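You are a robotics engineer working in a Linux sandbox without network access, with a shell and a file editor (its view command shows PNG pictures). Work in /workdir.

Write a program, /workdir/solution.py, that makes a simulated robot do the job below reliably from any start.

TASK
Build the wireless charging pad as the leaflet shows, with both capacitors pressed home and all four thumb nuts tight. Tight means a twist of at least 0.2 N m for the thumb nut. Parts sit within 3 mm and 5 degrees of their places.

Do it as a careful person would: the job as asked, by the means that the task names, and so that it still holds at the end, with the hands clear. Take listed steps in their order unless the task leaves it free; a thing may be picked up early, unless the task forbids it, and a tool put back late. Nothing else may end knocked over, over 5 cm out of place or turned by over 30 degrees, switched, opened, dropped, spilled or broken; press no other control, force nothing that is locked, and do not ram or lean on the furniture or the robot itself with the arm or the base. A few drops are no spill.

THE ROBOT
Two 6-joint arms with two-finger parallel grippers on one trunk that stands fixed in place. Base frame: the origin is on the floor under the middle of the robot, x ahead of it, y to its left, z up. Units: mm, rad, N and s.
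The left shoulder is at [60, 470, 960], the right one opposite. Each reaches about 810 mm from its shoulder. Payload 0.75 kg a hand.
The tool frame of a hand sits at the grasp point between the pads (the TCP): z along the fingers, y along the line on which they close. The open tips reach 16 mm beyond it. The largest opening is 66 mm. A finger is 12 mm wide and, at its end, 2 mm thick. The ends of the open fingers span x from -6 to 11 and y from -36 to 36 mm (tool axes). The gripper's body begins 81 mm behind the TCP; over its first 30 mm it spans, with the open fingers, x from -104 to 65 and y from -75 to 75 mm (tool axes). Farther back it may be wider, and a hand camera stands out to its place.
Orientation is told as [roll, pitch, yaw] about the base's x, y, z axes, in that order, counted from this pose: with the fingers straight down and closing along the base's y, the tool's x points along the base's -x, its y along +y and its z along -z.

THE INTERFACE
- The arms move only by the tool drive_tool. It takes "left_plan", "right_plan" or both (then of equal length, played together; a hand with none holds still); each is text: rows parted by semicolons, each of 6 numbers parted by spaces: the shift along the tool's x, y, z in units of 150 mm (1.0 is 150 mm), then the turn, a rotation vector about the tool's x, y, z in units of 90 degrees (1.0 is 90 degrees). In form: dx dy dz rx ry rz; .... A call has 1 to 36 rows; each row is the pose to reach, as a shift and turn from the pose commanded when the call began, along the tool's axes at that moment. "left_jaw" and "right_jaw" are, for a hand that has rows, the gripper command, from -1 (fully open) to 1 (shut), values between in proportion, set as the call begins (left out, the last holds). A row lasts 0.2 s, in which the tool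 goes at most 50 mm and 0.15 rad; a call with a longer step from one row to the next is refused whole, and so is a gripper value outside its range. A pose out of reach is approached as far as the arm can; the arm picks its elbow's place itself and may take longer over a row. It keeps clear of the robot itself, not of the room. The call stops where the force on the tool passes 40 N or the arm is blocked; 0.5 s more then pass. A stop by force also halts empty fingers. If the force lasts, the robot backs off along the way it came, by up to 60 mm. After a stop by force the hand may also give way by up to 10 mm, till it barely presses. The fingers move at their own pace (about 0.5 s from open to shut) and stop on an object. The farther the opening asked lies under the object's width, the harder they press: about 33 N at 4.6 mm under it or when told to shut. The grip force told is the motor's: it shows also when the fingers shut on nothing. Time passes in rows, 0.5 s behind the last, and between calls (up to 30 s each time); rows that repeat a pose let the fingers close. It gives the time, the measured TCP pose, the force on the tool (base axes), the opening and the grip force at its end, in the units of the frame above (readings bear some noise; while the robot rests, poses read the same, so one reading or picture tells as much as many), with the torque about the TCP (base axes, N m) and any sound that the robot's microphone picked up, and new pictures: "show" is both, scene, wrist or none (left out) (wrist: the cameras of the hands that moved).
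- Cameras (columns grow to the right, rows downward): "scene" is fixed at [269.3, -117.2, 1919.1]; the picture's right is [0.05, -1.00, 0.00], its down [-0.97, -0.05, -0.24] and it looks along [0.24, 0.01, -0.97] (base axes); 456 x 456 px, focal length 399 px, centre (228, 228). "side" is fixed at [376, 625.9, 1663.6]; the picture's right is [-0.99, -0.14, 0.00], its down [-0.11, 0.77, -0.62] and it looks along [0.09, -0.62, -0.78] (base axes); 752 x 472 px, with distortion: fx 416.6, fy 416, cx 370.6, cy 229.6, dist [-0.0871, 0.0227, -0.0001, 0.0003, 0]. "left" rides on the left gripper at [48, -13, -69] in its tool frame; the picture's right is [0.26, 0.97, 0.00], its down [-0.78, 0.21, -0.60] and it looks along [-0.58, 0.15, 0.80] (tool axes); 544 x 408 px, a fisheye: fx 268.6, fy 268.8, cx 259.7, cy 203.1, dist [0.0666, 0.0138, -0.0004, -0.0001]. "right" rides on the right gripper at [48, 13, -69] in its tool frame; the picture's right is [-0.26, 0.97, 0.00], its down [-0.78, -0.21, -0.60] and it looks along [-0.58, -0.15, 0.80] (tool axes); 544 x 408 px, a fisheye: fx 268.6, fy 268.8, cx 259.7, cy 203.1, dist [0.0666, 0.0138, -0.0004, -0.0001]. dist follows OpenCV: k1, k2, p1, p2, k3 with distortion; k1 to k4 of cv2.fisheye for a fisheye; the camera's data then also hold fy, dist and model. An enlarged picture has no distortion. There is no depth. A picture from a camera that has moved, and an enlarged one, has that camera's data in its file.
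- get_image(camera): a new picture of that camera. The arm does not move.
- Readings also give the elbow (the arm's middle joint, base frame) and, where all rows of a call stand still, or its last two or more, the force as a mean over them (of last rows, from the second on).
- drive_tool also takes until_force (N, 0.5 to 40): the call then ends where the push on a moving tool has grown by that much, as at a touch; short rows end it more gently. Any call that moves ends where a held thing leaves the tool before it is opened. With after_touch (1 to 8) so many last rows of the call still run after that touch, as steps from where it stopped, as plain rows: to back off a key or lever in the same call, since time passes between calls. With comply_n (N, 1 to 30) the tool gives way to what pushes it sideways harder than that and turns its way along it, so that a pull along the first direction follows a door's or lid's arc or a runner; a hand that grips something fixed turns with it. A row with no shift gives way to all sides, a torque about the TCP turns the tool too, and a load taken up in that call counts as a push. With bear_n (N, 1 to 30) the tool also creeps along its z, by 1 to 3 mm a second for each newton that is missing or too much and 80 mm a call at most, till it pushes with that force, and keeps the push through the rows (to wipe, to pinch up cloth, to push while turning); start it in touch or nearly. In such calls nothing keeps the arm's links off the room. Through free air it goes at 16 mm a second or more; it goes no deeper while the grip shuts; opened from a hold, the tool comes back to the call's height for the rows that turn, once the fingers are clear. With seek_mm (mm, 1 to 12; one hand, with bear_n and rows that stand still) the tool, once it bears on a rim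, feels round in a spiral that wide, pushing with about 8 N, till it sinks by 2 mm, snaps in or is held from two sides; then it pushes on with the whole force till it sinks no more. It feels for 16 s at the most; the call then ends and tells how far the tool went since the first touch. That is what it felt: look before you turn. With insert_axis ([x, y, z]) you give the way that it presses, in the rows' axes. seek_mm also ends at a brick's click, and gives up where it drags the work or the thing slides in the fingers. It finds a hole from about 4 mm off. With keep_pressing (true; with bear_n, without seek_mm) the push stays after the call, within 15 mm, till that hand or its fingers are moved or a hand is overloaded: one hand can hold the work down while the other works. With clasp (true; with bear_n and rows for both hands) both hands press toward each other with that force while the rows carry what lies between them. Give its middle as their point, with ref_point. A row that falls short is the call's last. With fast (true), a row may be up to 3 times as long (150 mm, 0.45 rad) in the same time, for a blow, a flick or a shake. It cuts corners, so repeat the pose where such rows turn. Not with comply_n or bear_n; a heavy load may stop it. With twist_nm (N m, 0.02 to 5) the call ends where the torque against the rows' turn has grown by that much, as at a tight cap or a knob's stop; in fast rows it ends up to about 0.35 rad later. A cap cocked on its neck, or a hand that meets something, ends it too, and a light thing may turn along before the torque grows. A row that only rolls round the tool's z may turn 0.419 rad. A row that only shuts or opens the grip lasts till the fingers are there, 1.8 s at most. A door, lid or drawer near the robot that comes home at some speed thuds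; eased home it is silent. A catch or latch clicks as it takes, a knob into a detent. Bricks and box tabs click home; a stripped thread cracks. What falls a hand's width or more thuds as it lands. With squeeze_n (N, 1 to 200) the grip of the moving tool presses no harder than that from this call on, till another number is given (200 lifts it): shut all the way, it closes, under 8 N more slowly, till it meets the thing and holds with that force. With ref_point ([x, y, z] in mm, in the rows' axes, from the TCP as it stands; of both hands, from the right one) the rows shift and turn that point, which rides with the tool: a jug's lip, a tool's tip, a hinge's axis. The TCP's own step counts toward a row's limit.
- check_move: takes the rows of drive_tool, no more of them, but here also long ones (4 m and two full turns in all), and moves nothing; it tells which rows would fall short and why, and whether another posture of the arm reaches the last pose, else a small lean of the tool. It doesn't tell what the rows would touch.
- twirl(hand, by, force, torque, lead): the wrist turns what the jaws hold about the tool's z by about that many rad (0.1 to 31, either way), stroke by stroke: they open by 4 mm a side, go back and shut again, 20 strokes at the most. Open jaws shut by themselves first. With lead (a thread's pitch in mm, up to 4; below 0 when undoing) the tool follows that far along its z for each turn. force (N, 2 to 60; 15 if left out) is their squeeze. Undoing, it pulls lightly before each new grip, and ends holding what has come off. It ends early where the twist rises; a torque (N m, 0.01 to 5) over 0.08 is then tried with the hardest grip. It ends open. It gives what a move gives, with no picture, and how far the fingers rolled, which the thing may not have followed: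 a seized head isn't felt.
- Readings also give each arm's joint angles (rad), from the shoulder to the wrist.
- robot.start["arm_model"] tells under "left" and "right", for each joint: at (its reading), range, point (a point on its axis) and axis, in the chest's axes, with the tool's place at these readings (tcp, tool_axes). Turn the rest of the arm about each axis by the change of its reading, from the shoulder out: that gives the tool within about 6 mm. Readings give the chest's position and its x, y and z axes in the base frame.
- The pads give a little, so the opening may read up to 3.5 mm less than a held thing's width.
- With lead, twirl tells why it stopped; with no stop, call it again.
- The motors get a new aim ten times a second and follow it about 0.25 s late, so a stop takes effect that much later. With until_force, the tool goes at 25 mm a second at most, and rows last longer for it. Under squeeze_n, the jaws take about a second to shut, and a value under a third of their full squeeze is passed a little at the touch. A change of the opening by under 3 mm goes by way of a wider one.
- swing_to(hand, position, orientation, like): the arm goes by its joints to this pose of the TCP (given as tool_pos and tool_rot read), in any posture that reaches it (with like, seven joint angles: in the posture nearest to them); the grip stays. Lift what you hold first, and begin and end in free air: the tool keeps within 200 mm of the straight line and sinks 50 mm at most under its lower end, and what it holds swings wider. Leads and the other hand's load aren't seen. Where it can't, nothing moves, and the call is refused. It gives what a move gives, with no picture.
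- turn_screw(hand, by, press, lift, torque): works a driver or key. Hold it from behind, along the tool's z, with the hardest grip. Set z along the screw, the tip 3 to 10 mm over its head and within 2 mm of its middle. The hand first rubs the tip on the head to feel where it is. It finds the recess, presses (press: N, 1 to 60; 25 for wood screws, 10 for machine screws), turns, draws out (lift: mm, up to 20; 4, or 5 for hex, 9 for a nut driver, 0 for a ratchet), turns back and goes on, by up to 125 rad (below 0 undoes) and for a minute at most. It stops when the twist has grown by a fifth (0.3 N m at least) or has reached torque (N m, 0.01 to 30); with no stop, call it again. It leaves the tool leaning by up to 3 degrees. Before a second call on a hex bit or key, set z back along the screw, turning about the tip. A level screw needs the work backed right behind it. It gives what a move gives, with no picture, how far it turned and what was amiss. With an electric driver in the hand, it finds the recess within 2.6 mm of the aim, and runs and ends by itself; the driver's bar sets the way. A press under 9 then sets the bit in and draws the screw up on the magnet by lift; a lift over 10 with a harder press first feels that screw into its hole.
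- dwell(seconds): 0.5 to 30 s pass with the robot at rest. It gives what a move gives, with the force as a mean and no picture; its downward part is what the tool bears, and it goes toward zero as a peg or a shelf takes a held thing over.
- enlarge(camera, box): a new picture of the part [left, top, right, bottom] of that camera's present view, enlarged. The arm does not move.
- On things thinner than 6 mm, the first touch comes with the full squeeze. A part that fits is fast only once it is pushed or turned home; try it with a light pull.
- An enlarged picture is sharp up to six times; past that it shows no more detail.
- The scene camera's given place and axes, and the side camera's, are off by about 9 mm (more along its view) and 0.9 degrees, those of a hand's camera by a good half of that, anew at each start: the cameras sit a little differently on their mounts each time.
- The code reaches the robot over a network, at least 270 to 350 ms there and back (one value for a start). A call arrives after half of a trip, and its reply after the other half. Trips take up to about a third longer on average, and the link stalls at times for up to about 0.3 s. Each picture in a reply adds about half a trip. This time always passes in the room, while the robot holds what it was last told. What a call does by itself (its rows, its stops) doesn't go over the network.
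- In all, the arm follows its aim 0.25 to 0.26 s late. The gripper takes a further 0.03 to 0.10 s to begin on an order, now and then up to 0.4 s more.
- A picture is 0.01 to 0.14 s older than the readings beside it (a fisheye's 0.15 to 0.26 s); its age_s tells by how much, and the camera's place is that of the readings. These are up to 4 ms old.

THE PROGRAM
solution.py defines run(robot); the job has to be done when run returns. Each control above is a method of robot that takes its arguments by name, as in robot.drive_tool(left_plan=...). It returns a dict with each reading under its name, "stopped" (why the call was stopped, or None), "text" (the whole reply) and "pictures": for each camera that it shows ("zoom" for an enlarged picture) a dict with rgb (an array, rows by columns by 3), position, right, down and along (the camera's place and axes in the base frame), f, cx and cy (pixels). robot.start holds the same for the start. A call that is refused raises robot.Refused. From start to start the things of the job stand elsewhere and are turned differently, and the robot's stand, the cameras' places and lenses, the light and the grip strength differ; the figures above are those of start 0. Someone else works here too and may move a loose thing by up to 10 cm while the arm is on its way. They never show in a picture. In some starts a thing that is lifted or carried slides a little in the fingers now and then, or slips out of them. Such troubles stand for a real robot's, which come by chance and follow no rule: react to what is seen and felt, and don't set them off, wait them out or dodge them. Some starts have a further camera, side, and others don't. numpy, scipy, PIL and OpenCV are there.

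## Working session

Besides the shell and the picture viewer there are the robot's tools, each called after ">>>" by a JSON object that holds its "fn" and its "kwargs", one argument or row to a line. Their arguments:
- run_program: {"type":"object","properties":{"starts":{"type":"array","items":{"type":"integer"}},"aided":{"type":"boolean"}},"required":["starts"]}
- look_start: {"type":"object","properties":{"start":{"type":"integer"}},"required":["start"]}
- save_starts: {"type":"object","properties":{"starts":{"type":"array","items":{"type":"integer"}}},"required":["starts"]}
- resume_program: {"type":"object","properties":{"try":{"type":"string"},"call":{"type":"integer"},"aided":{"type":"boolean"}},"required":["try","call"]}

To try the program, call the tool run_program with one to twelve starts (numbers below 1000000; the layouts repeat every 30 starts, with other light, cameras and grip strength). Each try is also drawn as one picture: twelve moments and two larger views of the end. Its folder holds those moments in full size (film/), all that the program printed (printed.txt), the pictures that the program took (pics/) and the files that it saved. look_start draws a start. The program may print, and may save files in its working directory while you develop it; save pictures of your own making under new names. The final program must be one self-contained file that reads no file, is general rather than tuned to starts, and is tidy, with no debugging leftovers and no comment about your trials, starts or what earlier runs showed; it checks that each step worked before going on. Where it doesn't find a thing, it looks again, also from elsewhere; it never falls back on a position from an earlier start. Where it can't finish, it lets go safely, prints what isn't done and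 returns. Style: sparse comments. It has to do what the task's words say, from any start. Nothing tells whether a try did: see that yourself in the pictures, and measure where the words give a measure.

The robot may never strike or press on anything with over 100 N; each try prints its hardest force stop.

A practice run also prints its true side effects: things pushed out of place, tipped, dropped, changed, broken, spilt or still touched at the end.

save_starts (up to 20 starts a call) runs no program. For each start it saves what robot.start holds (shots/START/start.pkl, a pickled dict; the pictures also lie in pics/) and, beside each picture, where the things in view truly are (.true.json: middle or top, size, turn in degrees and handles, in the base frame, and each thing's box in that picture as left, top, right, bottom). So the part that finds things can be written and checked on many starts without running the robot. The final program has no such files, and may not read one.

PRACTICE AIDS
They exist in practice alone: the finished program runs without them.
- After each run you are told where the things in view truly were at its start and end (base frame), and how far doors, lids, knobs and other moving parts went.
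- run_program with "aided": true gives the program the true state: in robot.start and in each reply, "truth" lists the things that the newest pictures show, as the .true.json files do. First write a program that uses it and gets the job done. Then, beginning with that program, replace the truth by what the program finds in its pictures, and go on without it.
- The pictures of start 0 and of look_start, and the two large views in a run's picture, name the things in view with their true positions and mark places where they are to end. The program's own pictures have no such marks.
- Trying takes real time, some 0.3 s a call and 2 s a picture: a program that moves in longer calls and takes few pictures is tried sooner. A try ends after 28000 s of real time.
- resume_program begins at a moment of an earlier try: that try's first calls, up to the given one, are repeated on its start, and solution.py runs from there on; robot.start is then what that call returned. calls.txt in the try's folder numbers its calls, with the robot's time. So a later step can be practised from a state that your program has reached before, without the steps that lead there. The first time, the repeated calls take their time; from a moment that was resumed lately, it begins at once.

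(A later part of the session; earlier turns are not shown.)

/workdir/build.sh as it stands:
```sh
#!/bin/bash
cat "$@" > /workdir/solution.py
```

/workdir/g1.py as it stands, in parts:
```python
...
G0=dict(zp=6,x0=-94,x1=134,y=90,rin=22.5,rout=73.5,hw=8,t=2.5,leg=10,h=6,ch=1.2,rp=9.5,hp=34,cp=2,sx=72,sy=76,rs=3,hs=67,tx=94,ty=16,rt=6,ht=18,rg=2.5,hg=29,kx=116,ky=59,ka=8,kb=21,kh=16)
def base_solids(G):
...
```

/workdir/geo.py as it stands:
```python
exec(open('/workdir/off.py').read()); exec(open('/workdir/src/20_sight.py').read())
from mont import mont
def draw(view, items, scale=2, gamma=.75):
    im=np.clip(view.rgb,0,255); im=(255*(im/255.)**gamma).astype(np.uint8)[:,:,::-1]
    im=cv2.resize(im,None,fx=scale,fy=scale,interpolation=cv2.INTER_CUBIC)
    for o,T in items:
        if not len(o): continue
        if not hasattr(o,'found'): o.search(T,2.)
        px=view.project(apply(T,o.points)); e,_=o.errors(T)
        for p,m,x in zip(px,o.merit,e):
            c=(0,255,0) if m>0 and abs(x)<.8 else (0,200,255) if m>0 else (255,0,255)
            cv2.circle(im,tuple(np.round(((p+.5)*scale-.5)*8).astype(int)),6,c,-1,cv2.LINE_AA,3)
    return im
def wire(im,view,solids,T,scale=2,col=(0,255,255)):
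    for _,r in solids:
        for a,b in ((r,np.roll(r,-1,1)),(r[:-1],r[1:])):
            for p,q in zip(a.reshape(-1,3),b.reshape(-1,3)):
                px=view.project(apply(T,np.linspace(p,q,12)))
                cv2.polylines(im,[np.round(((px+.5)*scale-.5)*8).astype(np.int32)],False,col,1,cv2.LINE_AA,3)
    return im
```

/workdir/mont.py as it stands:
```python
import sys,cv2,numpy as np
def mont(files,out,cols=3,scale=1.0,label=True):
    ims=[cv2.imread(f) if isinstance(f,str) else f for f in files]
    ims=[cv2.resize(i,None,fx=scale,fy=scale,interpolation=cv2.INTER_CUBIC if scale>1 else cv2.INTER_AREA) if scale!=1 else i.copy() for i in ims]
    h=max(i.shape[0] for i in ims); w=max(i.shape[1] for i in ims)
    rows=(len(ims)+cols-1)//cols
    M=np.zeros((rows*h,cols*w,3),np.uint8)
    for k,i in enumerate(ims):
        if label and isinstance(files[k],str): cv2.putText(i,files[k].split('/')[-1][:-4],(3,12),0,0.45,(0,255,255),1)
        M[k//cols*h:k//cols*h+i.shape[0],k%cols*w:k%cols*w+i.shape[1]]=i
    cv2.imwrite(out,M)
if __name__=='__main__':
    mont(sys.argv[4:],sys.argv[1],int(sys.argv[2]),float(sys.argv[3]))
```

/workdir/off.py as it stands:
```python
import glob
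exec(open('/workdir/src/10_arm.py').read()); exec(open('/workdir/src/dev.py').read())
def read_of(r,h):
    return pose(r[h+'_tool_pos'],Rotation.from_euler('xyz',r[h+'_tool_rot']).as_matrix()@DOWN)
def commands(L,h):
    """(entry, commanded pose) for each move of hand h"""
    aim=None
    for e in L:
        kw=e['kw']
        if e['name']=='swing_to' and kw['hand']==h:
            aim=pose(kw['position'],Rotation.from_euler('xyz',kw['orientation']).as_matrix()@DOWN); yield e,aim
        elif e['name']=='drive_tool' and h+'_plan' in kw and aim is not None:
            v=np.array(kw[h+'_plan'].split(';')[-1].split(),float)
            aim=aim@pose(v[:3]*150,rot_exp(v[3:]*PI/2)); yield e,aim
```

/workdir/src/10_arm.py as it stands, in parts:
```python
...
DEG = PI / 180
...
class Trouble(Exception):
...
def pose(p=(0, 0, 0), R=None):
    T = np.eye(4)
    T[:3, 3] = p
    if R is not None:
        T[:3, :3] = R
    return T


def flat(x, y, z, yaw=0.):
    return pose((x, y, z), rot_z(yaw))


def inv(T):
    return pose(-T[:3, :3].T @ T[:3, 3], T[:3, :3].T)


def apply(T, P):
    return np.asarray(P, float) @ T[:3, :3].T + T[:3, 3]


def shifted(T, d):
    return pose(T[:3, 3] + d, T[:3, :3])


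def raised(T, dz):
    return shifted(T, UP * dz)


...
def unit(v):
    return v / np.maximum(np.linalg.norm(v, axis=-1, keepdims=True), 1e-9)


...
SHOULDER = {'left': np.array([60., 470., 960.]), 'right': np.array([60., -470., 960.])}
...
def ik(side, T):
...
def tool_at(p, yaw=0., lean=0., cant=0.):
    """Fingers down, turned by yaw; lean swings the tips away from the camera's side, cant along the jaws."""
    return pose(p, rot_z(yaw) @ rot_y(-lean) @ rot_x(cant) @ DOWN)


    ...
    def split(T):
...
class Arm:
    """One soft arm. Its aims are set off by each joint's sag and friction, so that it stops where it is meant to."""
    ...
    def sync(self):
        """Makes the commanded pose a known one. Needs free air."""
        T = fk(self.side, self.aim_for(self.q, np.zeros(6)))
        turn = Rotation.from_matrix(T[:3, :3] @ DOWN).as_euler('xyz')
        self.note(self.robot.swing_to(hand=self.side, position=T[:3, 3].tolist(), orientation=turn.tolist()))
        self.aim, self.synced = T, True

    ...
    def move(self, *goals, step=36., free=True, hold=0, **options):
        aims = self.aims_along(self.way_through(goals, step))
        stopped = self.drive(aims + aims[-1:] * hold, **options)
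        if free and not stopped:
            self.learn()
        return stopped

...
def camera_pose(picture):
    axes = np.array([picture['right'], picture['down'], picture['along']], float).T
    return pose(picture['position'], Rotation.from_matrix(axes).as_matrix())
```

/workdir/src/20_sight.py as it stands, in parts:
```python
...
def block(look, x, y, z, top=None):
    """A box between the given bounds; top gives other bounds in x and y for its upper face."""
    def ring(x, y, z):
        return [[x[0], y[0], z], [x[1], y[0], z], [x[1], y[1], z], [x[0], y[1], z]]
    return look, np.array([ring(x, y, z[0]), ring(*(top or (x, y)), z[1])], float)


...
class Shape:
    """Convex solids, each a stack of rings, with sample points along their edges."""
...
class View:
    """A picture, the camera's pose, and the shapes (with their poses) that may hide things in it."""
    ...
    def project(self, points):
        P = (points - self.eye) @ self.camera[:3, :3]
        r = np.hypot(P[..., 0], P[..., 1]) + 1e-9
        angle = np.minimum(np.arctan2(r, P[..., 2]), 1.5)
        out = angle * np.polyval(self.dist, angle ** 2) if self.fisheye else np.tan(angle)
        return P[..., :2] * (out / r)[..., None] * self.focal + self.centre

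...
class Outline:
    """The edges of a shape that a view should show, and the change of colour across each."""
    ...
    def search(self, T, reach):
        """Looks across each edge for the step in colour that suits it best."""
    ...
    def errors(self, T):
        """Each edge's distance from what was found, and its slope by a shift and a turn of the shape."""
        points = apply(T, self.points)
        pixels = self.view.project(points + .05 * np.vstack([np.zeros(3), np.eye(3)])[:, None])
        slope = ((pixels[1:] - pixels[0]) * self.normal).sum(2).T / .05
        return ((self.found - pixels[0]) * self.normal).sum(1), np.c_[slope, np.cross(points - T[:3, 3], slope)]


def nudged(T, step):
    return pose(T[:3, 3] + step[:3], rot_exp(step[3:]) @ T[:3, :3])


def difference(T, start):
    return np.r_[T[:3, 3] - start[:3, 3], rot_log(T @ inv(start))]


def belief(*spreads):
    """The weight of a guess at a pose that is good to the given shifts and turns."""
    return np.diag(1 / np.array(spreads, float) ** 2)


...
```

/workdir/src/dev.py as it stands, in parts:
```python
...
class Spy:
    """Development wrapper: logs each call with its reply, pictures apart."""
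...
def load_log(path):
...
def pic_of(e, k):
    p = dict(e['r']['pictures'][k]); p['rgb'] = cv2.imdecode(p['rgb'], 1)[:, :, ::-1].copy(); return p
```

View /workdir/v/008_start5.png

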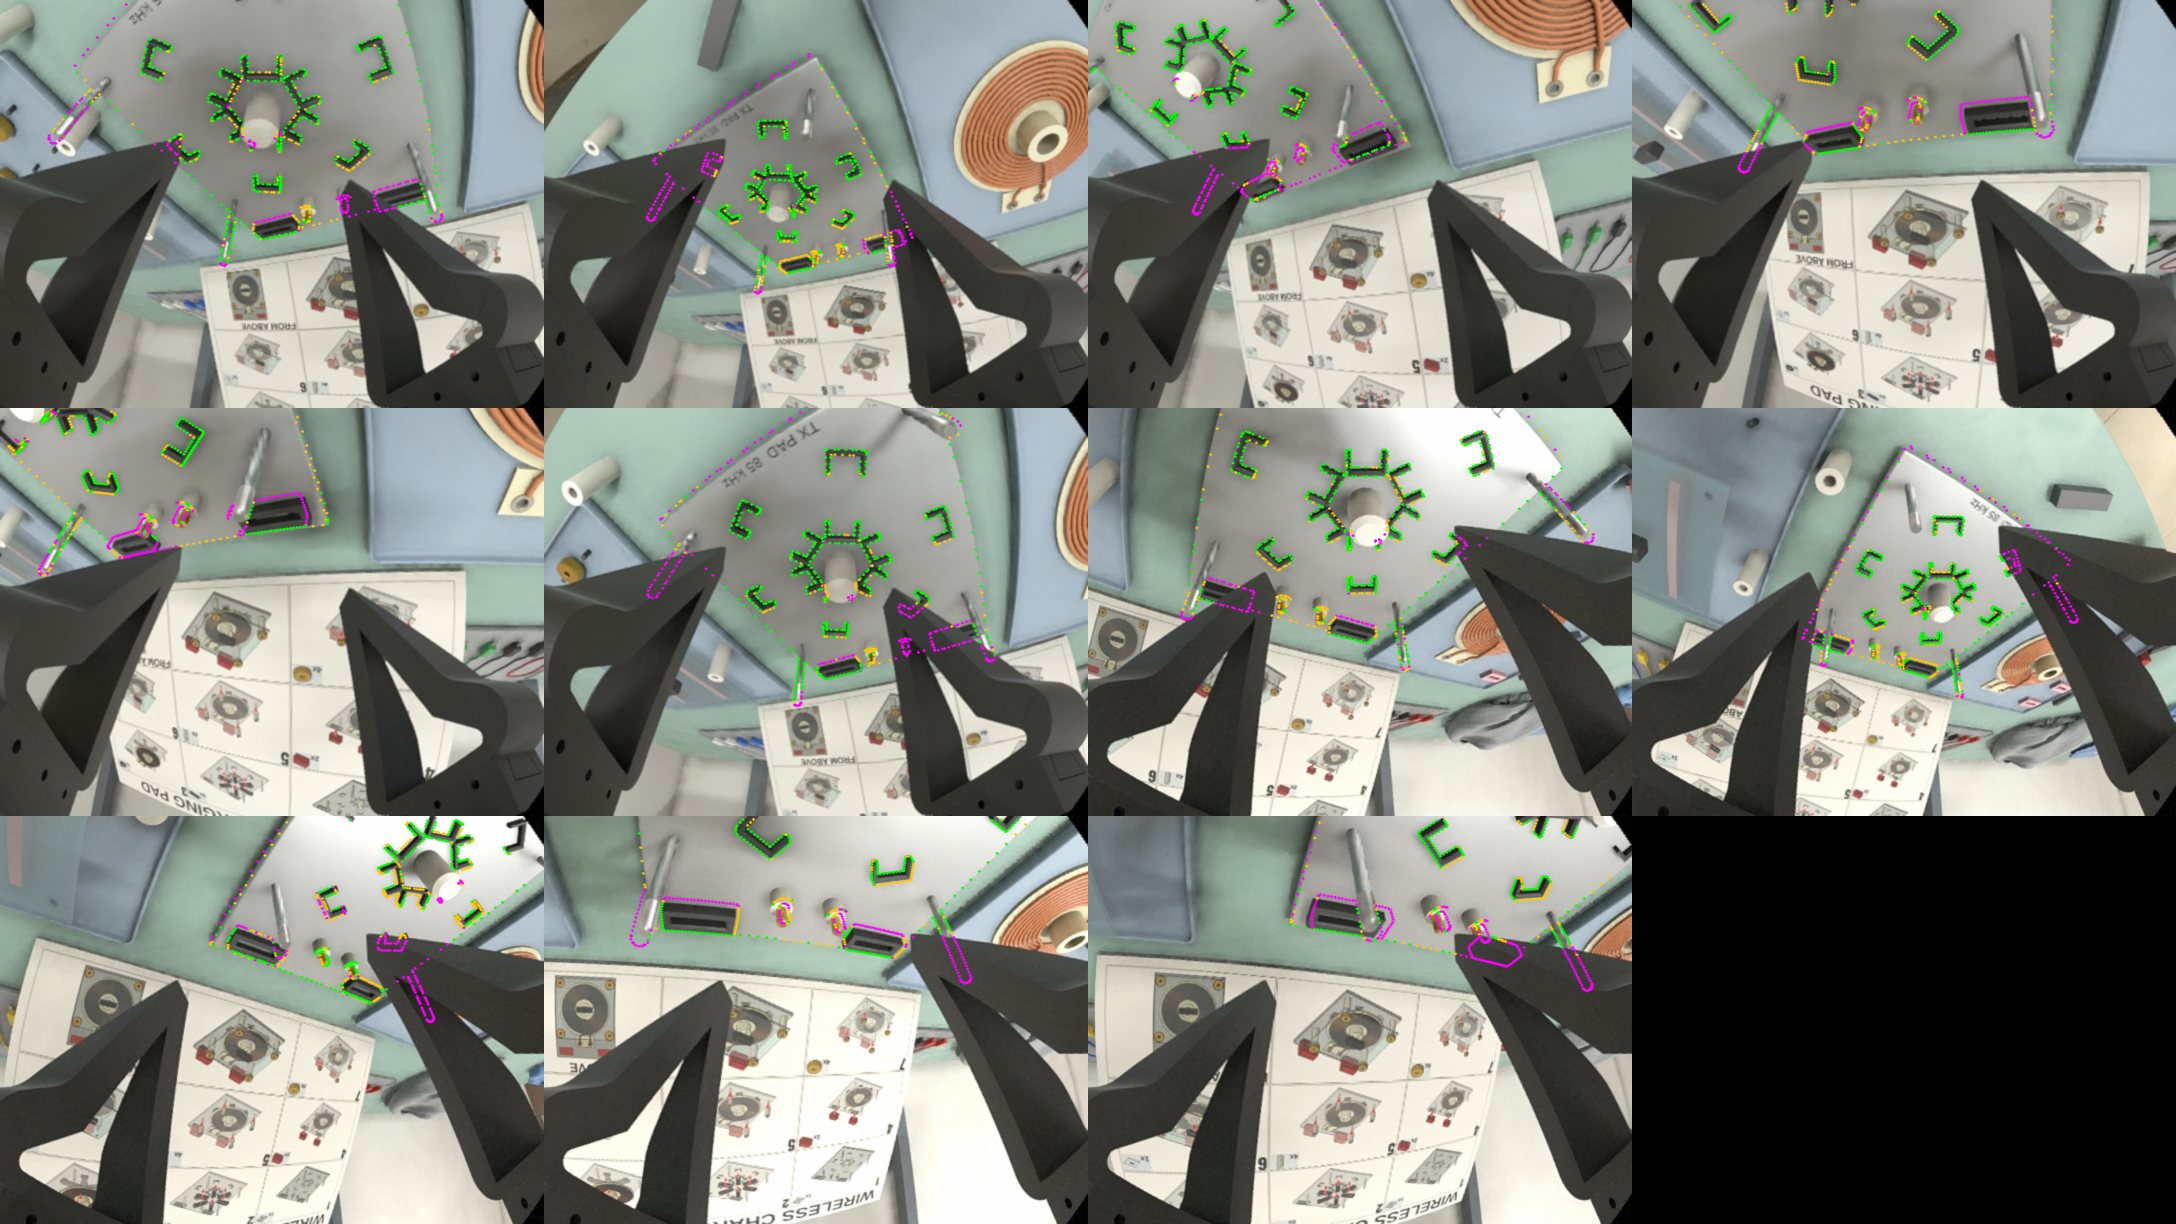

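```bash
cd /workdir; cat >> geo.py <<'EOF'
def bundle(make,G,groups,poses,free,reaches,prior=None,sig=1.5,quiet=False):
    """groups: list of lists of views sharing a pose."""
    G=dict(G); G0=dict(G); names=list(free); P0=list(poses); poses=list(poses)
    for reach in reaches:
        S=Shape(make(G),1.); D=[]
        for n in names:
            H=dict(G); H[n]+=1e-3; D.append((np.vstack([r.reshape(-1,3) for _,r in make(H)])-S.corners)/1e-3)
        D=np.array(D); m=len(names); N=m+6*len(groups); A=np.zeros((N,N)); b=np.zeros(N); outs=[]; sup=[]
        for k,(vs,T) in enumerate(zip(groups,poses)):
            outs.append([])
            for v in vs:
                o=Outline(v,S,T,2500); outs[-1].append(o)
                if len(o)<5: continue
                sc=v.focal[0]/268.6; w=max(reach*sc**.7,2.); o.search(T,w); e,J=o.errors(T)
                en,sh=S.ends[o.index],S.share[o.index]
                dP=(D[:,en[:,0]]*(1-sh)+D[:,en[:,1]]*sh)@T[:3,:3].T
                Jg=(dP*J[:,:3]).sum(2).T; JJ=np.c_[Jg,J]; t=o.merit/(1+(e/(.35*w))**2)**2/20
                idx=np.r_[np.arange(m),m+6*k+np.arange(6)]
                A[np.ix_(idx,idx)]+=JJ.T@(JJ*t[:,None]); b[idx]+=JJ.T@(t*e); sup.append(np.mean((o.merit>0)*(np.abs(e)<1)))
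            pr=belief(20,20,20,.1,.1,.1) if prior is None else prior; s=slice(m+6*k,m+6*k+6); A[s,s]+=pr; b[s]-=pr@difference(T,P0[k])
        for i,n in enumerate(names): A[i,i]+=1/sig**2; b[i]-=(G[n]-G0[n])/sig**2
        x=np.linalg.solve(A,b); C=np.linalg.inv(A)
        for i,n in enumerate(names): G[n]+=x[i]
        poses=[nudged(T,x[m+6*k:m+6*k+6]) for k,T in enumerate(poses)]
    if not quiet: print('sup %.2f '%np.mean(sup)+' '.join('%s=%.2f(%.2f)'%(n,G[n],C[i,i]**.5) for i,n in enumerate(names)))
    return G,poses,outs
EOF
cat > g2.py <<'EOF'
src=open('/workdir/g1.py').read().split("if __name__")[0]; exec(src)
res=pickle.load(open('v/bp.pkl','rb')); groups=[];poses=[]
for run in ('008_start5','008_start19'):
    L=load_log(f'runs/{run}/log.pkl')
    for (r,n),T in res.items():
        if r==run:
            p=pic_of(L[n],L[n]['kw']['camera']); z=pic_of(L[n+1],'zoom'); C=camera_pose(p)
            groups.append([View(p,C),View(z,C)]); poses.append(T)
G=dict(G0); G.update(x0=-92,x1=136,kx=120,ky=60,tx=95,hg=28)
free=[k for k in G if k not in('zp','hs','sx','sy','rs')]
G,poses,outs=bundle(base_solids,G,groups,poses,free,[8,8,6,6,4,4,3,3,2,2,1.2,1.2],sig=3)
pickle.dump((G,poses),open('v/bg.pkl','wb'))
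S=base_solids(G)
mont([wire(draw(groups[k][1],[],1),groups[k][1],S,poses[k],1) for k in (0,1,2,3,4,7,9,10,12)],'v/a.png',3,1)
EOF
time python3 g2.py
```

```text
sup 0.83 x0=-91.79(0.17) x1=139.79(0.30) y=91.07(0.16) rin=22.24(0.05) rout=74.20(0.10) hw=8.05(0.04) t=2.66(0.04) leg=10.63(0.05) h=4.90(0.09) ch=0.65(0.06) rp=10.29(0.06) hp=34.61(0.13) cp=-0.00(0.06) tx=98.43(0.14) ty=16.39(0.05) rt=6.33(0.11) ht=18.06(0.15) rg=3.00(0.05) hg=29.22(0.15) kx=122.90(0.21) ky=61.46(0.10) ka=8.52(0.09) kb=21.81(0.07) kh=13.01(0.17)
real	0m10.071s
user	0m18.665s
sys	0m0.416s
```

View /workdir/v/a.png

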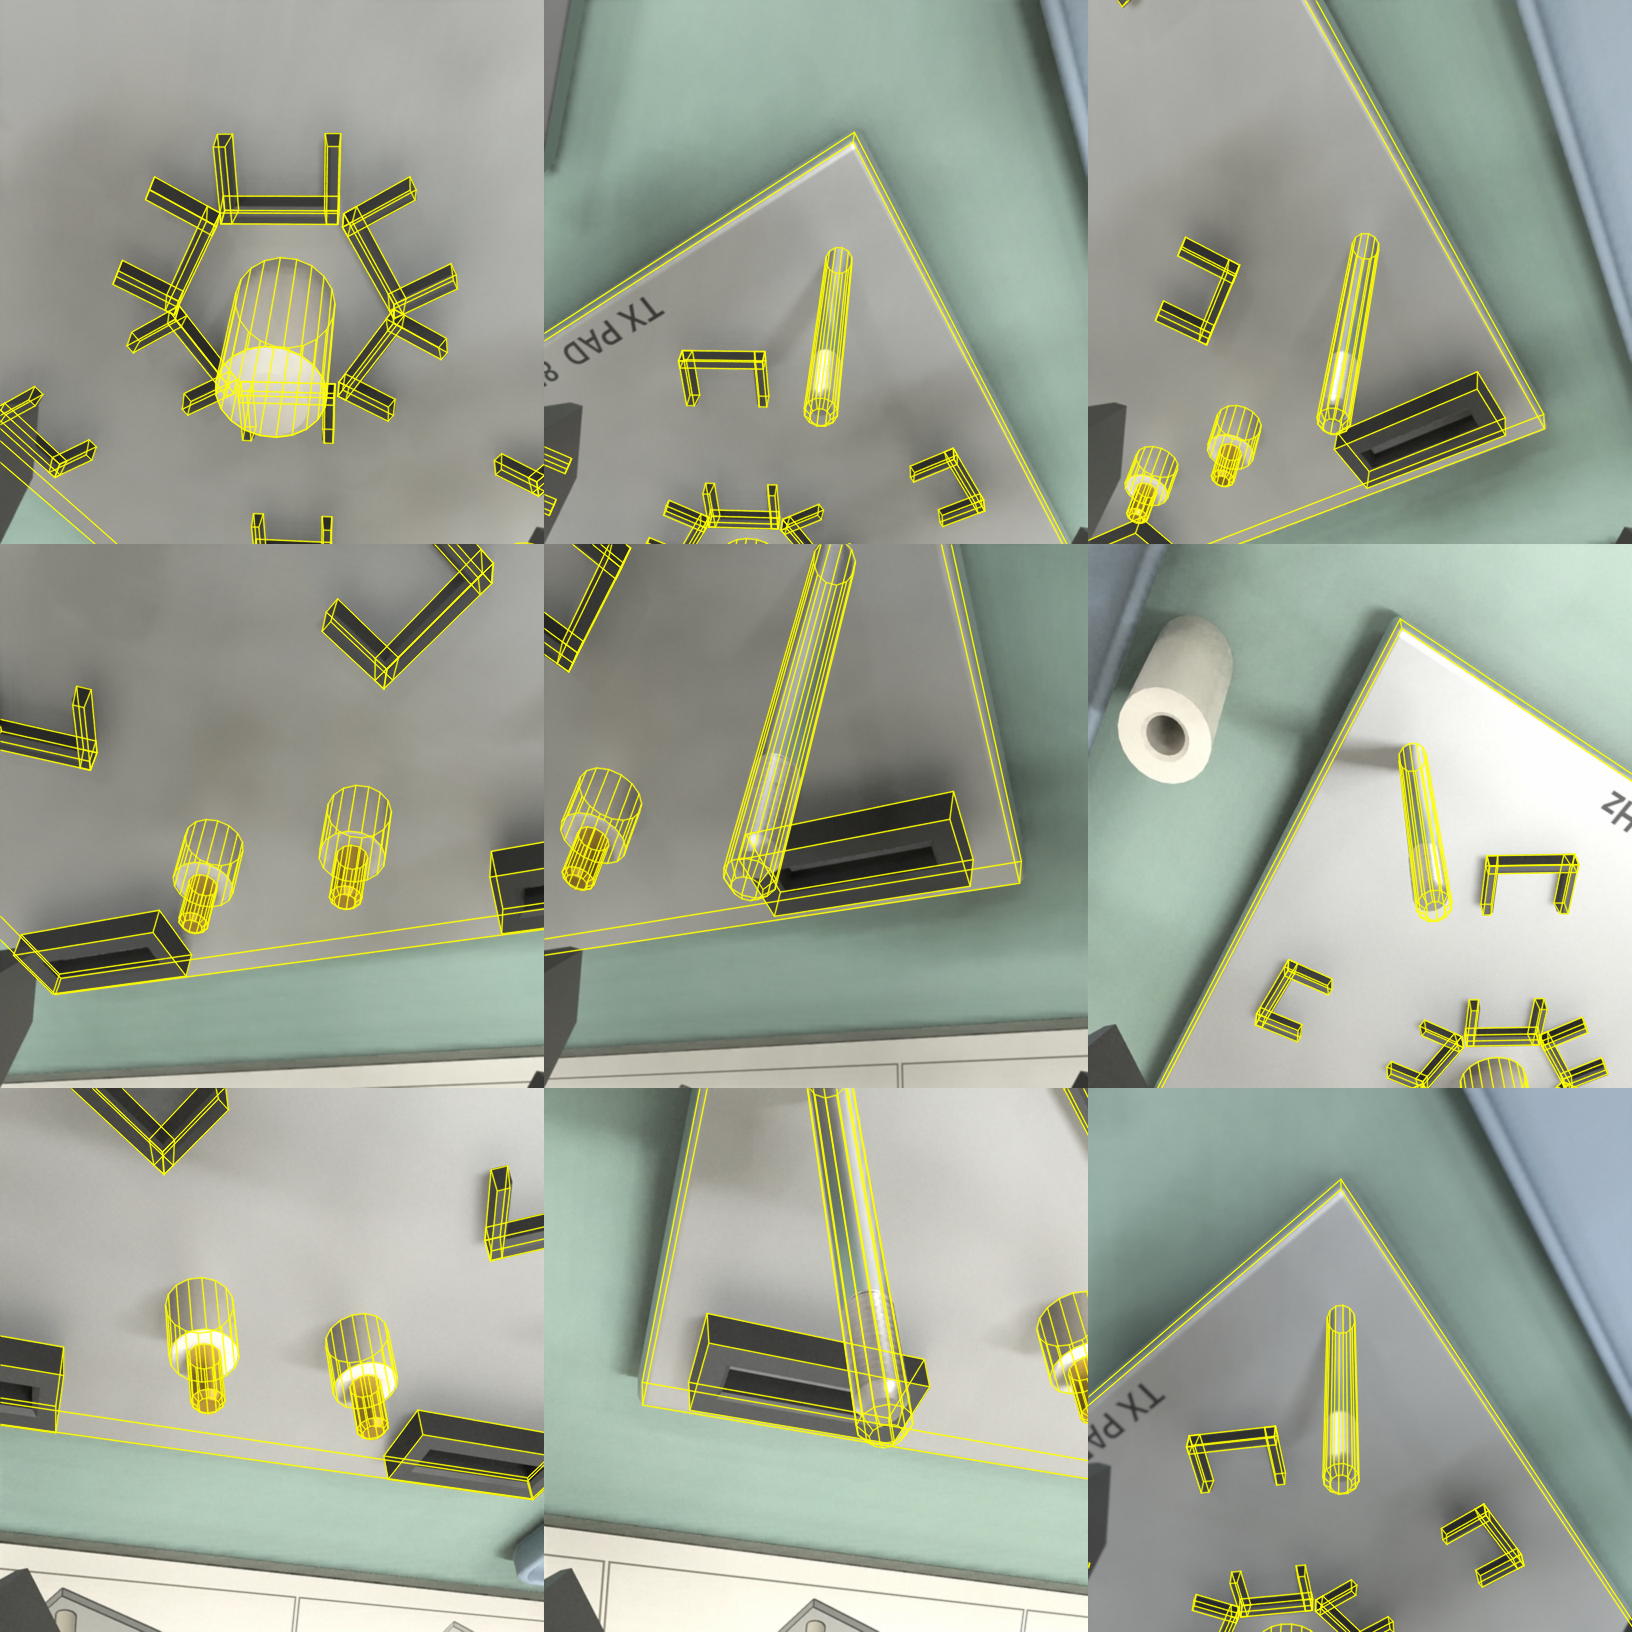

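```bash
cd /workdir; cat > g3.py <<'EOF'
src=open('/workdir/g2.py').read().split("G=dict(G0)")[0]; exec(src)
G,poses=pickle.load(open('v/bg.pkl','rb'))
s=.976
for k in G: G[k]*=s
poses=[pose(g[0].eye+(T[:3,3]-g[0].eye)*s,T[:3,:3]) for g,T in zip(groups,poses)]
dz=10-G['zp']
for k in ('zp','hp','ht','hg','kh'): G[k]+=dz
poses=[T@flat(0,0,-dz) for T in poses]
G.update(tx=96,ty=16,kx=120,ky=60,hs=67,sx=70,sy=74,cp=.01,rs=3)
bs=base_solids
def base_solids(G):
    S=bs(G); S[0]=block('plate',(G['x0'],G['x1']),(-G['y'],G['y']),(G['zp']-1.5,G['zp'])); return S
free=[k for k in G if k not in('zp','hs','sx','sy','rs','tx','ty','kx','ky','cp')]
G,poses,outs=bundle(base_solids,G,groups,poses,free,[3,3,2,2,1.2,1.2],sig=3)
pickle.dump((G,poses),open('v/bg2.pkl','wb'))
ims=[]
def crop(k,P,solids,w=75,sc=3):
    v=groups[k][1]; im=wire(draw(v,[],sc,.6),v,solids,poses[k],sc); c=((v.project(apply(poses[k],np.array(P,float)))+.5)*sc).astype(int)
    return cv2.getRectSubPix(im,(2*w*sc,2*w*sc),(float(c[0]),float(c[1])))
def ringonly(r,x,y,z): return ('a',rod('a',x,y,(r,z),(r,z))[1])
for k,x,y in ((1,-70,74),(2,70,74),(4,70,74),(7,-70,-74),(10,70,-74)):
    ims.append(crop(k,(x,y,60),[ringonly(3,x,y,z) for z in (52,65)]+[ringonly(2,x,y,67)]))
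ims.append(crop(0,(0,0,38),[ringonly(10,0,0,G['hp']),ringonly(7,0,0,G['hp']+2)]))
for k,y in ((2,60),(4,60),(9,-60),(10,-60),(13,60),(21,-60)):
    ims.append(crop(k,(120,y,17),[block('a',(116,124),(y-16,y+16),(G['kh'],G['kh']))],110,2))
mont(ims,'v/a.png',4,1)
EOF
time python3 g3.py
```

```text
sup 0.83 x0=-89.56(0.14) x1=136.49(0.17) y=89.08(0.12) rin=21.68(0.05) rout=72.39(0.06) hw=7.86(0.04) t=2.58(0.04) leg=10.38(0.05) h=4.82(0.09) ch=0.63(0.06) rp=10.04(0.05) hp=37.94(0.13) rt=6.17(0.11) ht=21.84(0.13) rg=2.92(0.05) hg=32.77(0.13) ka=8.32(0.08) kb=21.29(0.06) kh=16.86(0.16)
real	0m4.831s
user	0m8.668s
sys	0m0.265s
```

View /workdir/v/a.png

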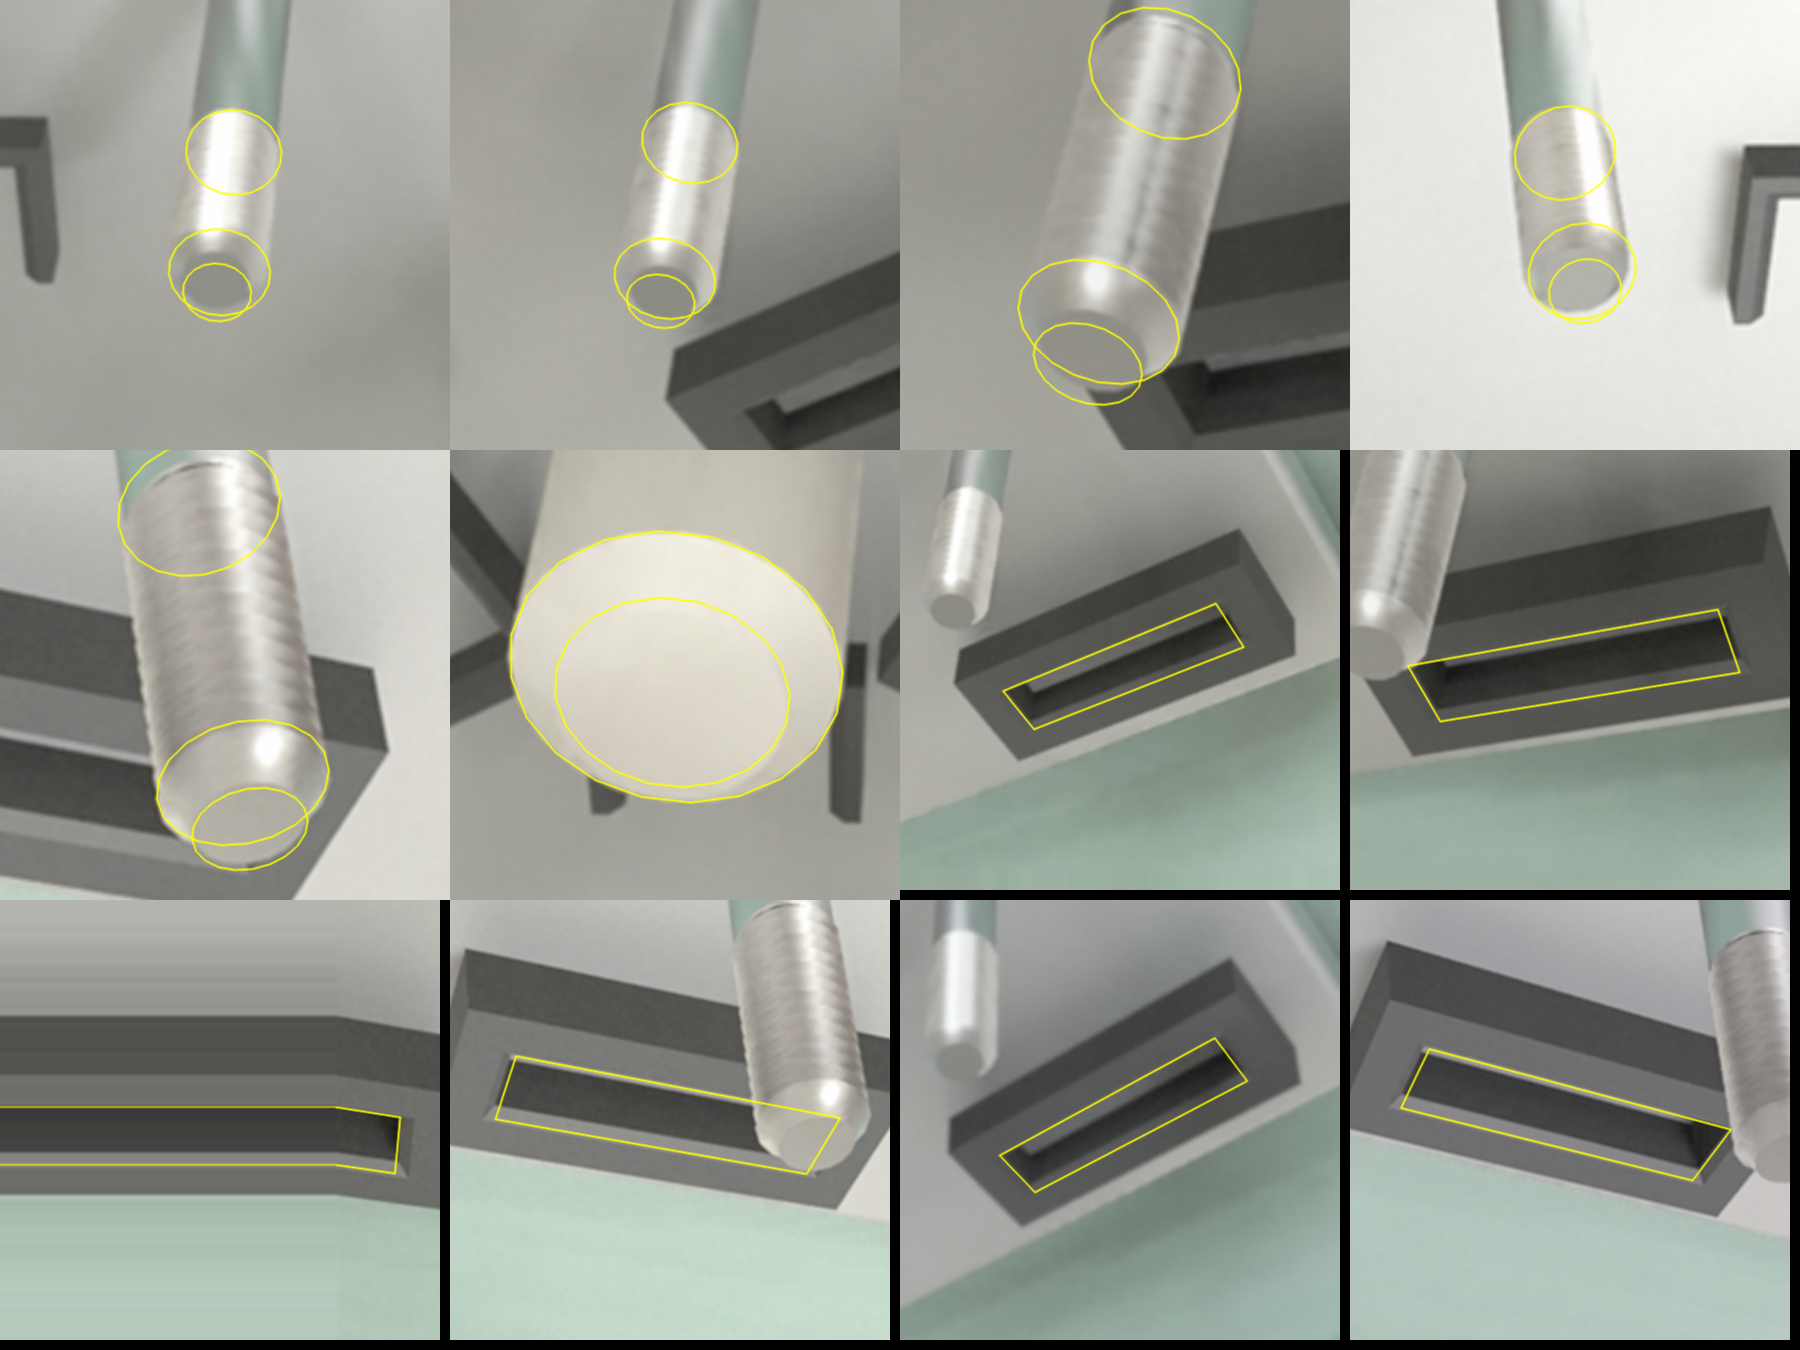

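```bash
cd /workdir; ls runs/004_start1 runs/004_start1/pics | head -70; cat runs/004_start1/pics/005_left.json; cat runs/004_start1/solution.py | tail -40
```

```text
runs/004_start1:
calls.txt
film
film.png
log.pkl
pics
printed.txt
solution.py

runs/004_start1/pics:
000_left.json
000_left.png
000_right.json
000_right.png
000_scene.json
000_scene.png
000_side.json
000_side.png
005_left.json
005_left.png
008_left.json
008_left.png
012_left.json
012_left.png
016_left.json
016_left.png
019_left.json
019_left.png
023_left.json
023_left.png
027_left.json
027_left.png
031_left.json
031_left.png
035_left.json
035_left.png
039_left.json
039_left.png
040_left.json
040_left.png
041_zoom.json
041_zoom.png
043_left.json
043_left.png
044_zoom.json
044_zoom.png
045_zoom.json
045_zoom.png
046_zoom.json
046_zoom.png
{"position": [354.1, 111.8, 1020.1], "right": [0.2683, 0.9634, -0.005], "down": [0.7745, -0.2125, 0.5958], "along": [0.5728, -0.1637, -0.8032], "f": 268.6, "cx": 259.7, "cy": 203.1, "fy": 268.8, "dist": [0.0666, 0.0138, -0.0004, -0.0001], "model": "fisheye", "age_s": 0.182}    def rel(s,h,d=(0,0,0),w=(0,0,0),step=40,astep=.12,hold=0,jaw=None,**kw):
        p,R=s.pose(h); d=R.T@np.array(d,float); w=R.T@np.array(w,float)
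        n=int(min(36-hold,max(1,np.ceil(np.linalg.norm(d)/step),np.ceil(np.linalg.norm(w)/astep))))
        rows=[np.r_[d/150,w/(np.pi/2)]*min(1,(i+1)/n) for i in range(n+hold)]
        kw[h+'_plan']='; '.join(' '.join('%.5f'%x for x in r) for r in rows)
        if jaw is not None: kw[h+'_jaw']=jaw
        return s.call('drive_tool',**kw)
    def go(s,h,p,R,**kw):
        p0,R_=s.pose(h)
        r=s.rel(h,np.array(p)-p0,lg(R@R_.T),**kw)
        p1,R1=s.pose(h)
        print(len(s.log)-1,h,'err',np.round(p1-p,1),np.round(np.degrees(lg(R1@R.T)),2),'F',r[h+'_wrist_force'],r[h+'_moment'],'t',r['time'],'wall %.1f'%(time.time()-s.t0),r['stopped'])
        return r
    def save(s):
        pickle.dump(s.log,open('log.pkl','wb'))
def run(robot):
    x=X(robot)
    print(os.getcwd(), os.path.exists('/workdir/xlib.py'), os.cpu_count())
    try:
        h='left'
        x.go('right',[330,-450,1000],ori(0))
        for p,R in [([400,100,950],ori(-30)),([430,90,900],ori(-45,10)),([450,90,860],ori(-45,20)),([480,130,880],ori(-20,15)),([380,60,860],ori(-45,0)),([380,60,860],ori(-90,0)),([420,100,880],ori(-135,0)),([420,100,880],ori(-200,0)),([420,150,950],ori(-90,0)),([420,150,950],ori(0,0))]:
            x.go(h,p,R)
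            x.go(h,p,R)
            x.go(h,p,R,show='wrist')
        x.go(h,[430,90,880],ori(-45,10),jaw=0.5,show='wrist')
        x.call('enlarge',camera='left',box=[170,130,350,265])
        x.go(h,[430,90,880],ori(-45,10),jaw=1,show='wrist')
        x.call('enlarge',camera='left',box=[170,130,350,265])
        x.call('enlarge',camera='left',box=[0,0,544,408])
        x.call('enlarge',camera='left',box=[0,0,272,204])
        for ax in range(3):
            for sg in (1,-1):
                out=[]
                for i in range(8):
                    p0,_=x.pose(h); d=np.zeros(3); d[ax]=sg
                    x.rel(h,d); out.append(np.round(x.pose(h)[0]-p0,1).tolist())
                print(ax,sg,out)
        print('wall',time.time()-x.t0)
    finally: x.save()
```

```bash
cd /workdir; cat > e5.py <<'EOF'
def run(robot):
    robot=Spy(robot); truth=robot.start['truth']
    A={s:Arm(robot,s) for s in SHOULDER}
    for a in A.values(): a.sync()
    b=truth[0]; B=flat(*b['centre'][:2],740,(b['yaw']+90)*DEG)@flat(-24,0,0)
    rng=np.random.default_rng(int(b['centre'][0]))
    park={'left':tool_at((300,450,1000)),'right':tool_at((300,-450,1000))}
    A['right'].move(park['right']); A['left'].move(park['left'])
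    for s,a in A.items():
        sg=1 if s=='left' else -1; n=0; done=[]
        while n<26:
            yaw=-sg*.75+rng.uniform(-1,1)*(.8 if n%2 else 2.4); lean=rng.uniform(-.35,.6); cant=rng.uniform(-.35,.35)*(n%3==0)
            T=tool_at((0,0,0),yaw,lean,cant); C=T@a.mount
            T=shifted(T,B[:3,3]+[0,0,10]-apply(C,unit(np.array([rng.uniform(-.4,.4),rng.uniform(-.45,-.15),1]))*rng.uniform(170,330)))
            if n>=22: T=done[n-22]
            q=ik(s,T)
            if T[2,3]<865 or q[2]<.45 or q[4]>2.0 or q[4]<.3 or abs(q[5])>2.8 or T[0,3]>B[0,3]+20 or T[2,3]>1050: continue
            robot.tag='cal'; a.move(T,hold=1,look=True); n+=1; done.append(T)
        a.move(raised(a.tool,50),park[s])
    print(a.reply['time'])
EOF
./build.sh src/10_arm.py src/dev.py e5.py
```

```text
(no output)
```

>>> {"fn": "run_program", "kwargs": {
  "starts": [2,3,8,17],
  "aided": true
}}

```text
start 2: the program ran to its end; ended at 209 s after 58 calls; force stops 0; side effects: none; picture: runs/009_start2/film.png
truly, at the start (base frame, mm): pad base middle [500.0, 40.0, 774.0], turned -90.0 degrees; ferrite bar middle [586.0, 156.0, 746.0], turned -173.0 degrees; ferrite bar middle [611.0, 467.0, 746.0], turned -129.0 degrees; ferrite bar middle [352.0, 491.0, 746.0], turned 31.0 degrees; ferrite bar middle [448.0, 374.0, 751.0], turned -50.0 degrees; ferrite bar middle [699.0, 371.0, 746.0], turned 100.0 degrees; ferrite bar middle [307.0, 428.0, 746.0], turned 115.0 degrees; copper coil middle [531.0, 260.0, 757.0], turned -90.0 degrees; clear cover middle [541.0, -225.0, 770.0], turned -90.0 degrees; spacer middle [571.0, -403.0, 760.0], turned 76.0 degrees; spacer middle [601.0, -107.0, 765.0], turned 134.0 degrees; spacer middle [355.0, 102.0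, 760.0], turned 174.0 degrees; spacer middle [494.0, -368.0, 760.0], turned -3.0 degrees; film capacitor middle [360.0, 354.0, 763.0], turned -44.0 degrees; film capacitor middle [525.0, 514.0, 758.0], turned -32.0 degrees; thumb nut middle [320.0, -15.0, 747.0], turned -109.0 degrees
truly, at the end (base frame, mm): pad base middle [500.0, 40.0, 774.0], turned -90.0 degrees; ferrite bar middle [586.0, 156.0, 746.0], turned -173.0 degrees; ferrite bar middle [611.0, 467.0, 746.0], turned -129.0 degrees; ferrite bar middle [352.0, 491.0, 746.0], turned 31.0 degrees; ferrite bar middle [448.0, 374.0, 751.0], turned -50.0 degrees; ferrite bar middle [699.0, 371.0, 746.0], turned 100.0 degrees; ferrite bar middle [307.0, 428.0, 746.0], turned 115.0 degrees; copper coil middle [531.0, 260.0, 757.0], turned -90.0 degrees; clear cover middle [541.0, -225.0, 770.0], turned -90.0 degrees; spacer middle [571.0, -403.0, 760.0], turned 76.0 degrees; spacer middle [601.0, -107.0, 765.0], turned 134.0 degrees; spacer middle [355.0, 102.0, 760.0], turned 174.0 degrees; spacer middle [494.0, -368.0, 760.0], turned -3.0 degrees; film capacitor middle [360.0, 354.0, 763.0], turned -44.0 degrees; film capacitor middle [525.0, 514.0, 758.0], turned -32.0 degrees; thumb nut middle [320.0, -15.0, 747.0], turned -109.0 degrees
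209.2

start 3: the program ran to its end; ended at 240 s after 58 calls; force stops 0; side effects: none; picture: runs/009_start3/film.png
truly, at the start (base frame, mm): pad base middle [446.0, -54.0, 774.0], turned -93.0 degrees; ferrite bar middle [280.0, 403.0, 746.0], turned -79.0 degrees; ferrite bar middle [394.0, 302.0, 751.0], turned -5.0 degrees; ferrite bar middle [623.0, 181.0, 746.0], turned 0.0 degrees; ferrite bar middle [511.0, 381.0, 746.0], turned 162.0 degrees; ferrite bar middle [280.0, -123.0, 746.0], turned 88.0 degrees; ferrite bar middle [325.0, 251.0, 751.0], turned -153.0 degrees; copper coil middle [481.0, 160.0, 757.0], turned -90.0 degrees; clear cover middle [491.0, -325.0, 770.0], turned -90.0 degrees; spacer middle [441.0, -444.0, 765.0], turned -134.0 degrees; spacer middle [309.0, -261.0, 765.0], turned -72.0 degrees; spacer middle [349.0, -256.0, 765.0], turned 2.0 degrees; spacer middle [564.0, -206.0, 765.0], turned 76.0 degrees; film capacitor middle [346.0, 407.0, 758.0], turned 77.0 degrees; film capacitor middle [653.0, 273.0, 758.0], turned 53.0 degrees; thumb nut middle [265.0, -491.0, 747.0], turned -5.0 degrees
truly, at the end (base frame, mm): pad base middle [446.0, -54.0, 774.0], turned -93.0 degrees; ferrite bar middle [280.0, 403.0, 746.0], turned -79.0 degrees; ferrite bar middle [394.0, 302.0, 751.0], turned -5.0 degrees; ferrite bar middle [623.0, 181.0, 746.0], turned 0.0 degrees; ferrite bar middle [511.0, 381.0, 746.0], turned 162.0 degrees; ferrite bar middle [280.0, -123.0, 746.0], turned 88.0 degrees; ferrite bar middle [325.0, 251.0, 751.0], turned -153.0 degrees; copper coil middle [481.0, 160.0, 757.0], turned -90.0 degrees; clear cover middle [491.0, -325.0, 770.0], turned -90.0 degrees; spacer middle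 [441.0, -444.0, 765.0], turned -134.0 degrees; spacer middle [309.0, -261.0, 765.0], turned -72.0 degrees; spacer middle [349.0, -256.0, 765.0], turned 2.0 degrees; spacer middle [564.0, -206.0, 765.0], turned 76.0 degrees; film capacitor middle [346.0, 407.0, 758.0], turned 77.0 degrees; film capacitor middle [653.0, 273.0, 758.0], turned 53.0 degrees; thumb nut middle [265.0, -491.0, 747.0], turned -5.0 degrees
239.8

start 8: the program ran to its end; ended at 209 s after 58 calls; force stops 0; side effects: none; picture: runs/009_start8/film.png
truly, at the start (base frame, mm): pad base middle [539.0, -17.0, 774.0], turned -94.0 degrees; ferrite bar middle [480.0, 429.0, 746.0], turned 21.0 degrees; ferrite bar middle [447.0, 322.0, 751.0], turned 172.0 degrees; ferrite bar middle [346.0, 322.0, 751.0], turned 103.0 degrees; ferrite bar middle [296.0, 147.0, 746.0], turned 109.0 degrees; ferrite bar middle [376.0, 26.0, 746.0], turned -12.0 degrees; ferrite bar middle [327.0, -96.0, 746.0], turned 168.0 degrees; copper coil middle [531.0, 210.0, 757.0], turned -90.0 degrees; clear cover middle [553.0, -276.0, 770.0], turned -89.0 degrees; spacer middle [373.0, -23.0, 760.0], turned -64.0 degrees; spacer middle [314.0, -419.0, 760.0], turned 42.0 degrees; spacer middle [304.0, -216.0, 760.0], turned 55.0 degrees; spacer middle [468.0, -468.0, 760.0], turned 149.0 degrees; film capacitor middle [725.0, 296.0, 758.0], turned -126.0 degrees; film capacitor middle [681.0, 412.0, 758.0], turned -140.0 degrees; thumb nut middle [315.0, 40.0, 747.0], turned -172.0 degrees
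truly, at the end (base frame, mm): pad base middle [539.0, -17.0, 774.0], turned -94.0 degrees; ferrite bar middle [480.0, 429.0, 746.0], turned 21.0 degrees; ferrite bar middle [447.0, 322.0, 751.0], turned 172.0 degrees; ferrite bar middle [346.0, 322.0, 751.0], turned 103.0 degrees; ferrite bar middle [296.0, 147.0, 746.0], turned 109.0 degrees; ferrite bar middle [376.0, 26.0, 746.0], turned -12.0 degrees; ferrite bar middle [327.0, -96.0, 746.0], turned 168.0 degrees; copper coil middle [531.0, 210.0, 757.0], turned -90.0 degrees; clear cover middle [553.0, -276.0, 770.0], turned -89.0 degrees; spacer middle [373.0, -23.0, 760.0], turned -64.0 degrees; spacer middle [314.0, -419.0, 760.0], turned 42.0 degrees; spacer middle [304.0, -216.0, 760.0], turned 55.0 degrees; spacer middle [468.0, -468.0, 760.0], turned 149.0 degrees; film capacitor middle [725.0, 296.0, 758.0], turned -126.0 degrees; film capacitor middle [681.0, 412.0, 758.0], turned -140.0 degrees; thumb nut middle [315.0, 40.0, 747.0], turned -172.0 degrees
209.2

start 17: the program ran to its end; ended at 217 s after 58 calls; force stops 0; side effects: none; picture: runs/009_start17/film.png
truly, at the start (base frame, mm): pad base middle [535.0, 95.0, 774.0], turned -85.0 degrees; ferrite bar middle [444.0, 557.0, 746.0], turned 111.0 degrees; ferrite bar middle [407.0, 391.0, 751.0], turned -62.0 degrees; ferrite bar middle [387.0, 544.0, 746.0], turned -131.0 degrees; ferrite bar middle [424.0, 263.0, 751.0], turned -103.0 degrees; ferrite bar middle [506.0, 564.0, 746.0], turned -37.0 degrees; ferrite bar middle [354.0, 273.0, 746.0], turned -138.0 degrees; copper coil middle [581.0, 310.0, 757.0], turned -90.0 degrees; clear cover middle [591.0, -175.0, 770.0], turned -90.0 degrees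; spacer middle [400.0, -200.0, 765.0], turned 150.0 degrees; spacer middle [370.0, 180.0, 760.0], turned -67.0 degrees; spacer middle [478.0, -109.0, 765.0], turned -101.0 degrees; spacer middle [348.0, -77.0, 760.0], turned -71.0 degrees; film capacitor middle [645.0, 554.0, 758.0], turned -110.0 degrees; film capacitor middle [738.0, 462.0, 758.0], turned 162.0 degrees; thumb nut middle [389.0, -26.0, 747.0], turned -163.0 degrees
truly, at the end (base frame, mm): pad base middle [535.0, 95.0, 774.0], turned -85.0 degrees; ferrite bar middle [444.0, 557.0, 746.0], turned 111.0 degrees; ferrite bar middle [407.0, 391.0, 751.0], turned -62.0 degrees; ferrite bar middle [387.0, 544.0, 746.0], turned -131.0 degrees; ferrite bar middle [424.0, 263.0, 751.0], turned -103.0 degrees; ferrite bar middle [506.0, 564.0, 746.0], turned -37.0 degrees; ferrite bar middle [354.0, 273.0, 746.0], turned -138.0 degrees; copper coil middle [581.0, 310.0, 757.0], turned -90.0 degrees; clear cover middle [591.0, -175.0, 770.0], turned -90.0 degrees; spacer middle [400.0, -200.0, 765.0], turned 150.0 degrees; spacer middle [370.0, 180.0, 760.0], turned -67.0 degrees; spacer middle [478.0, -109.0, 765.0], turned -101.0 degrees; spacer middle [348.0, -77.0, 760.0], turned -71.0 degrees; film capacitor middle [645.0, 554.0, 758.0], turned -110.0 degrees; film capacitor middle [738.0, 462.0, 758.0], turned 162.0 degrees; thumb nut middle [389.0, -26.0, 747.0], turned -163.0 degrees
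216.8
```

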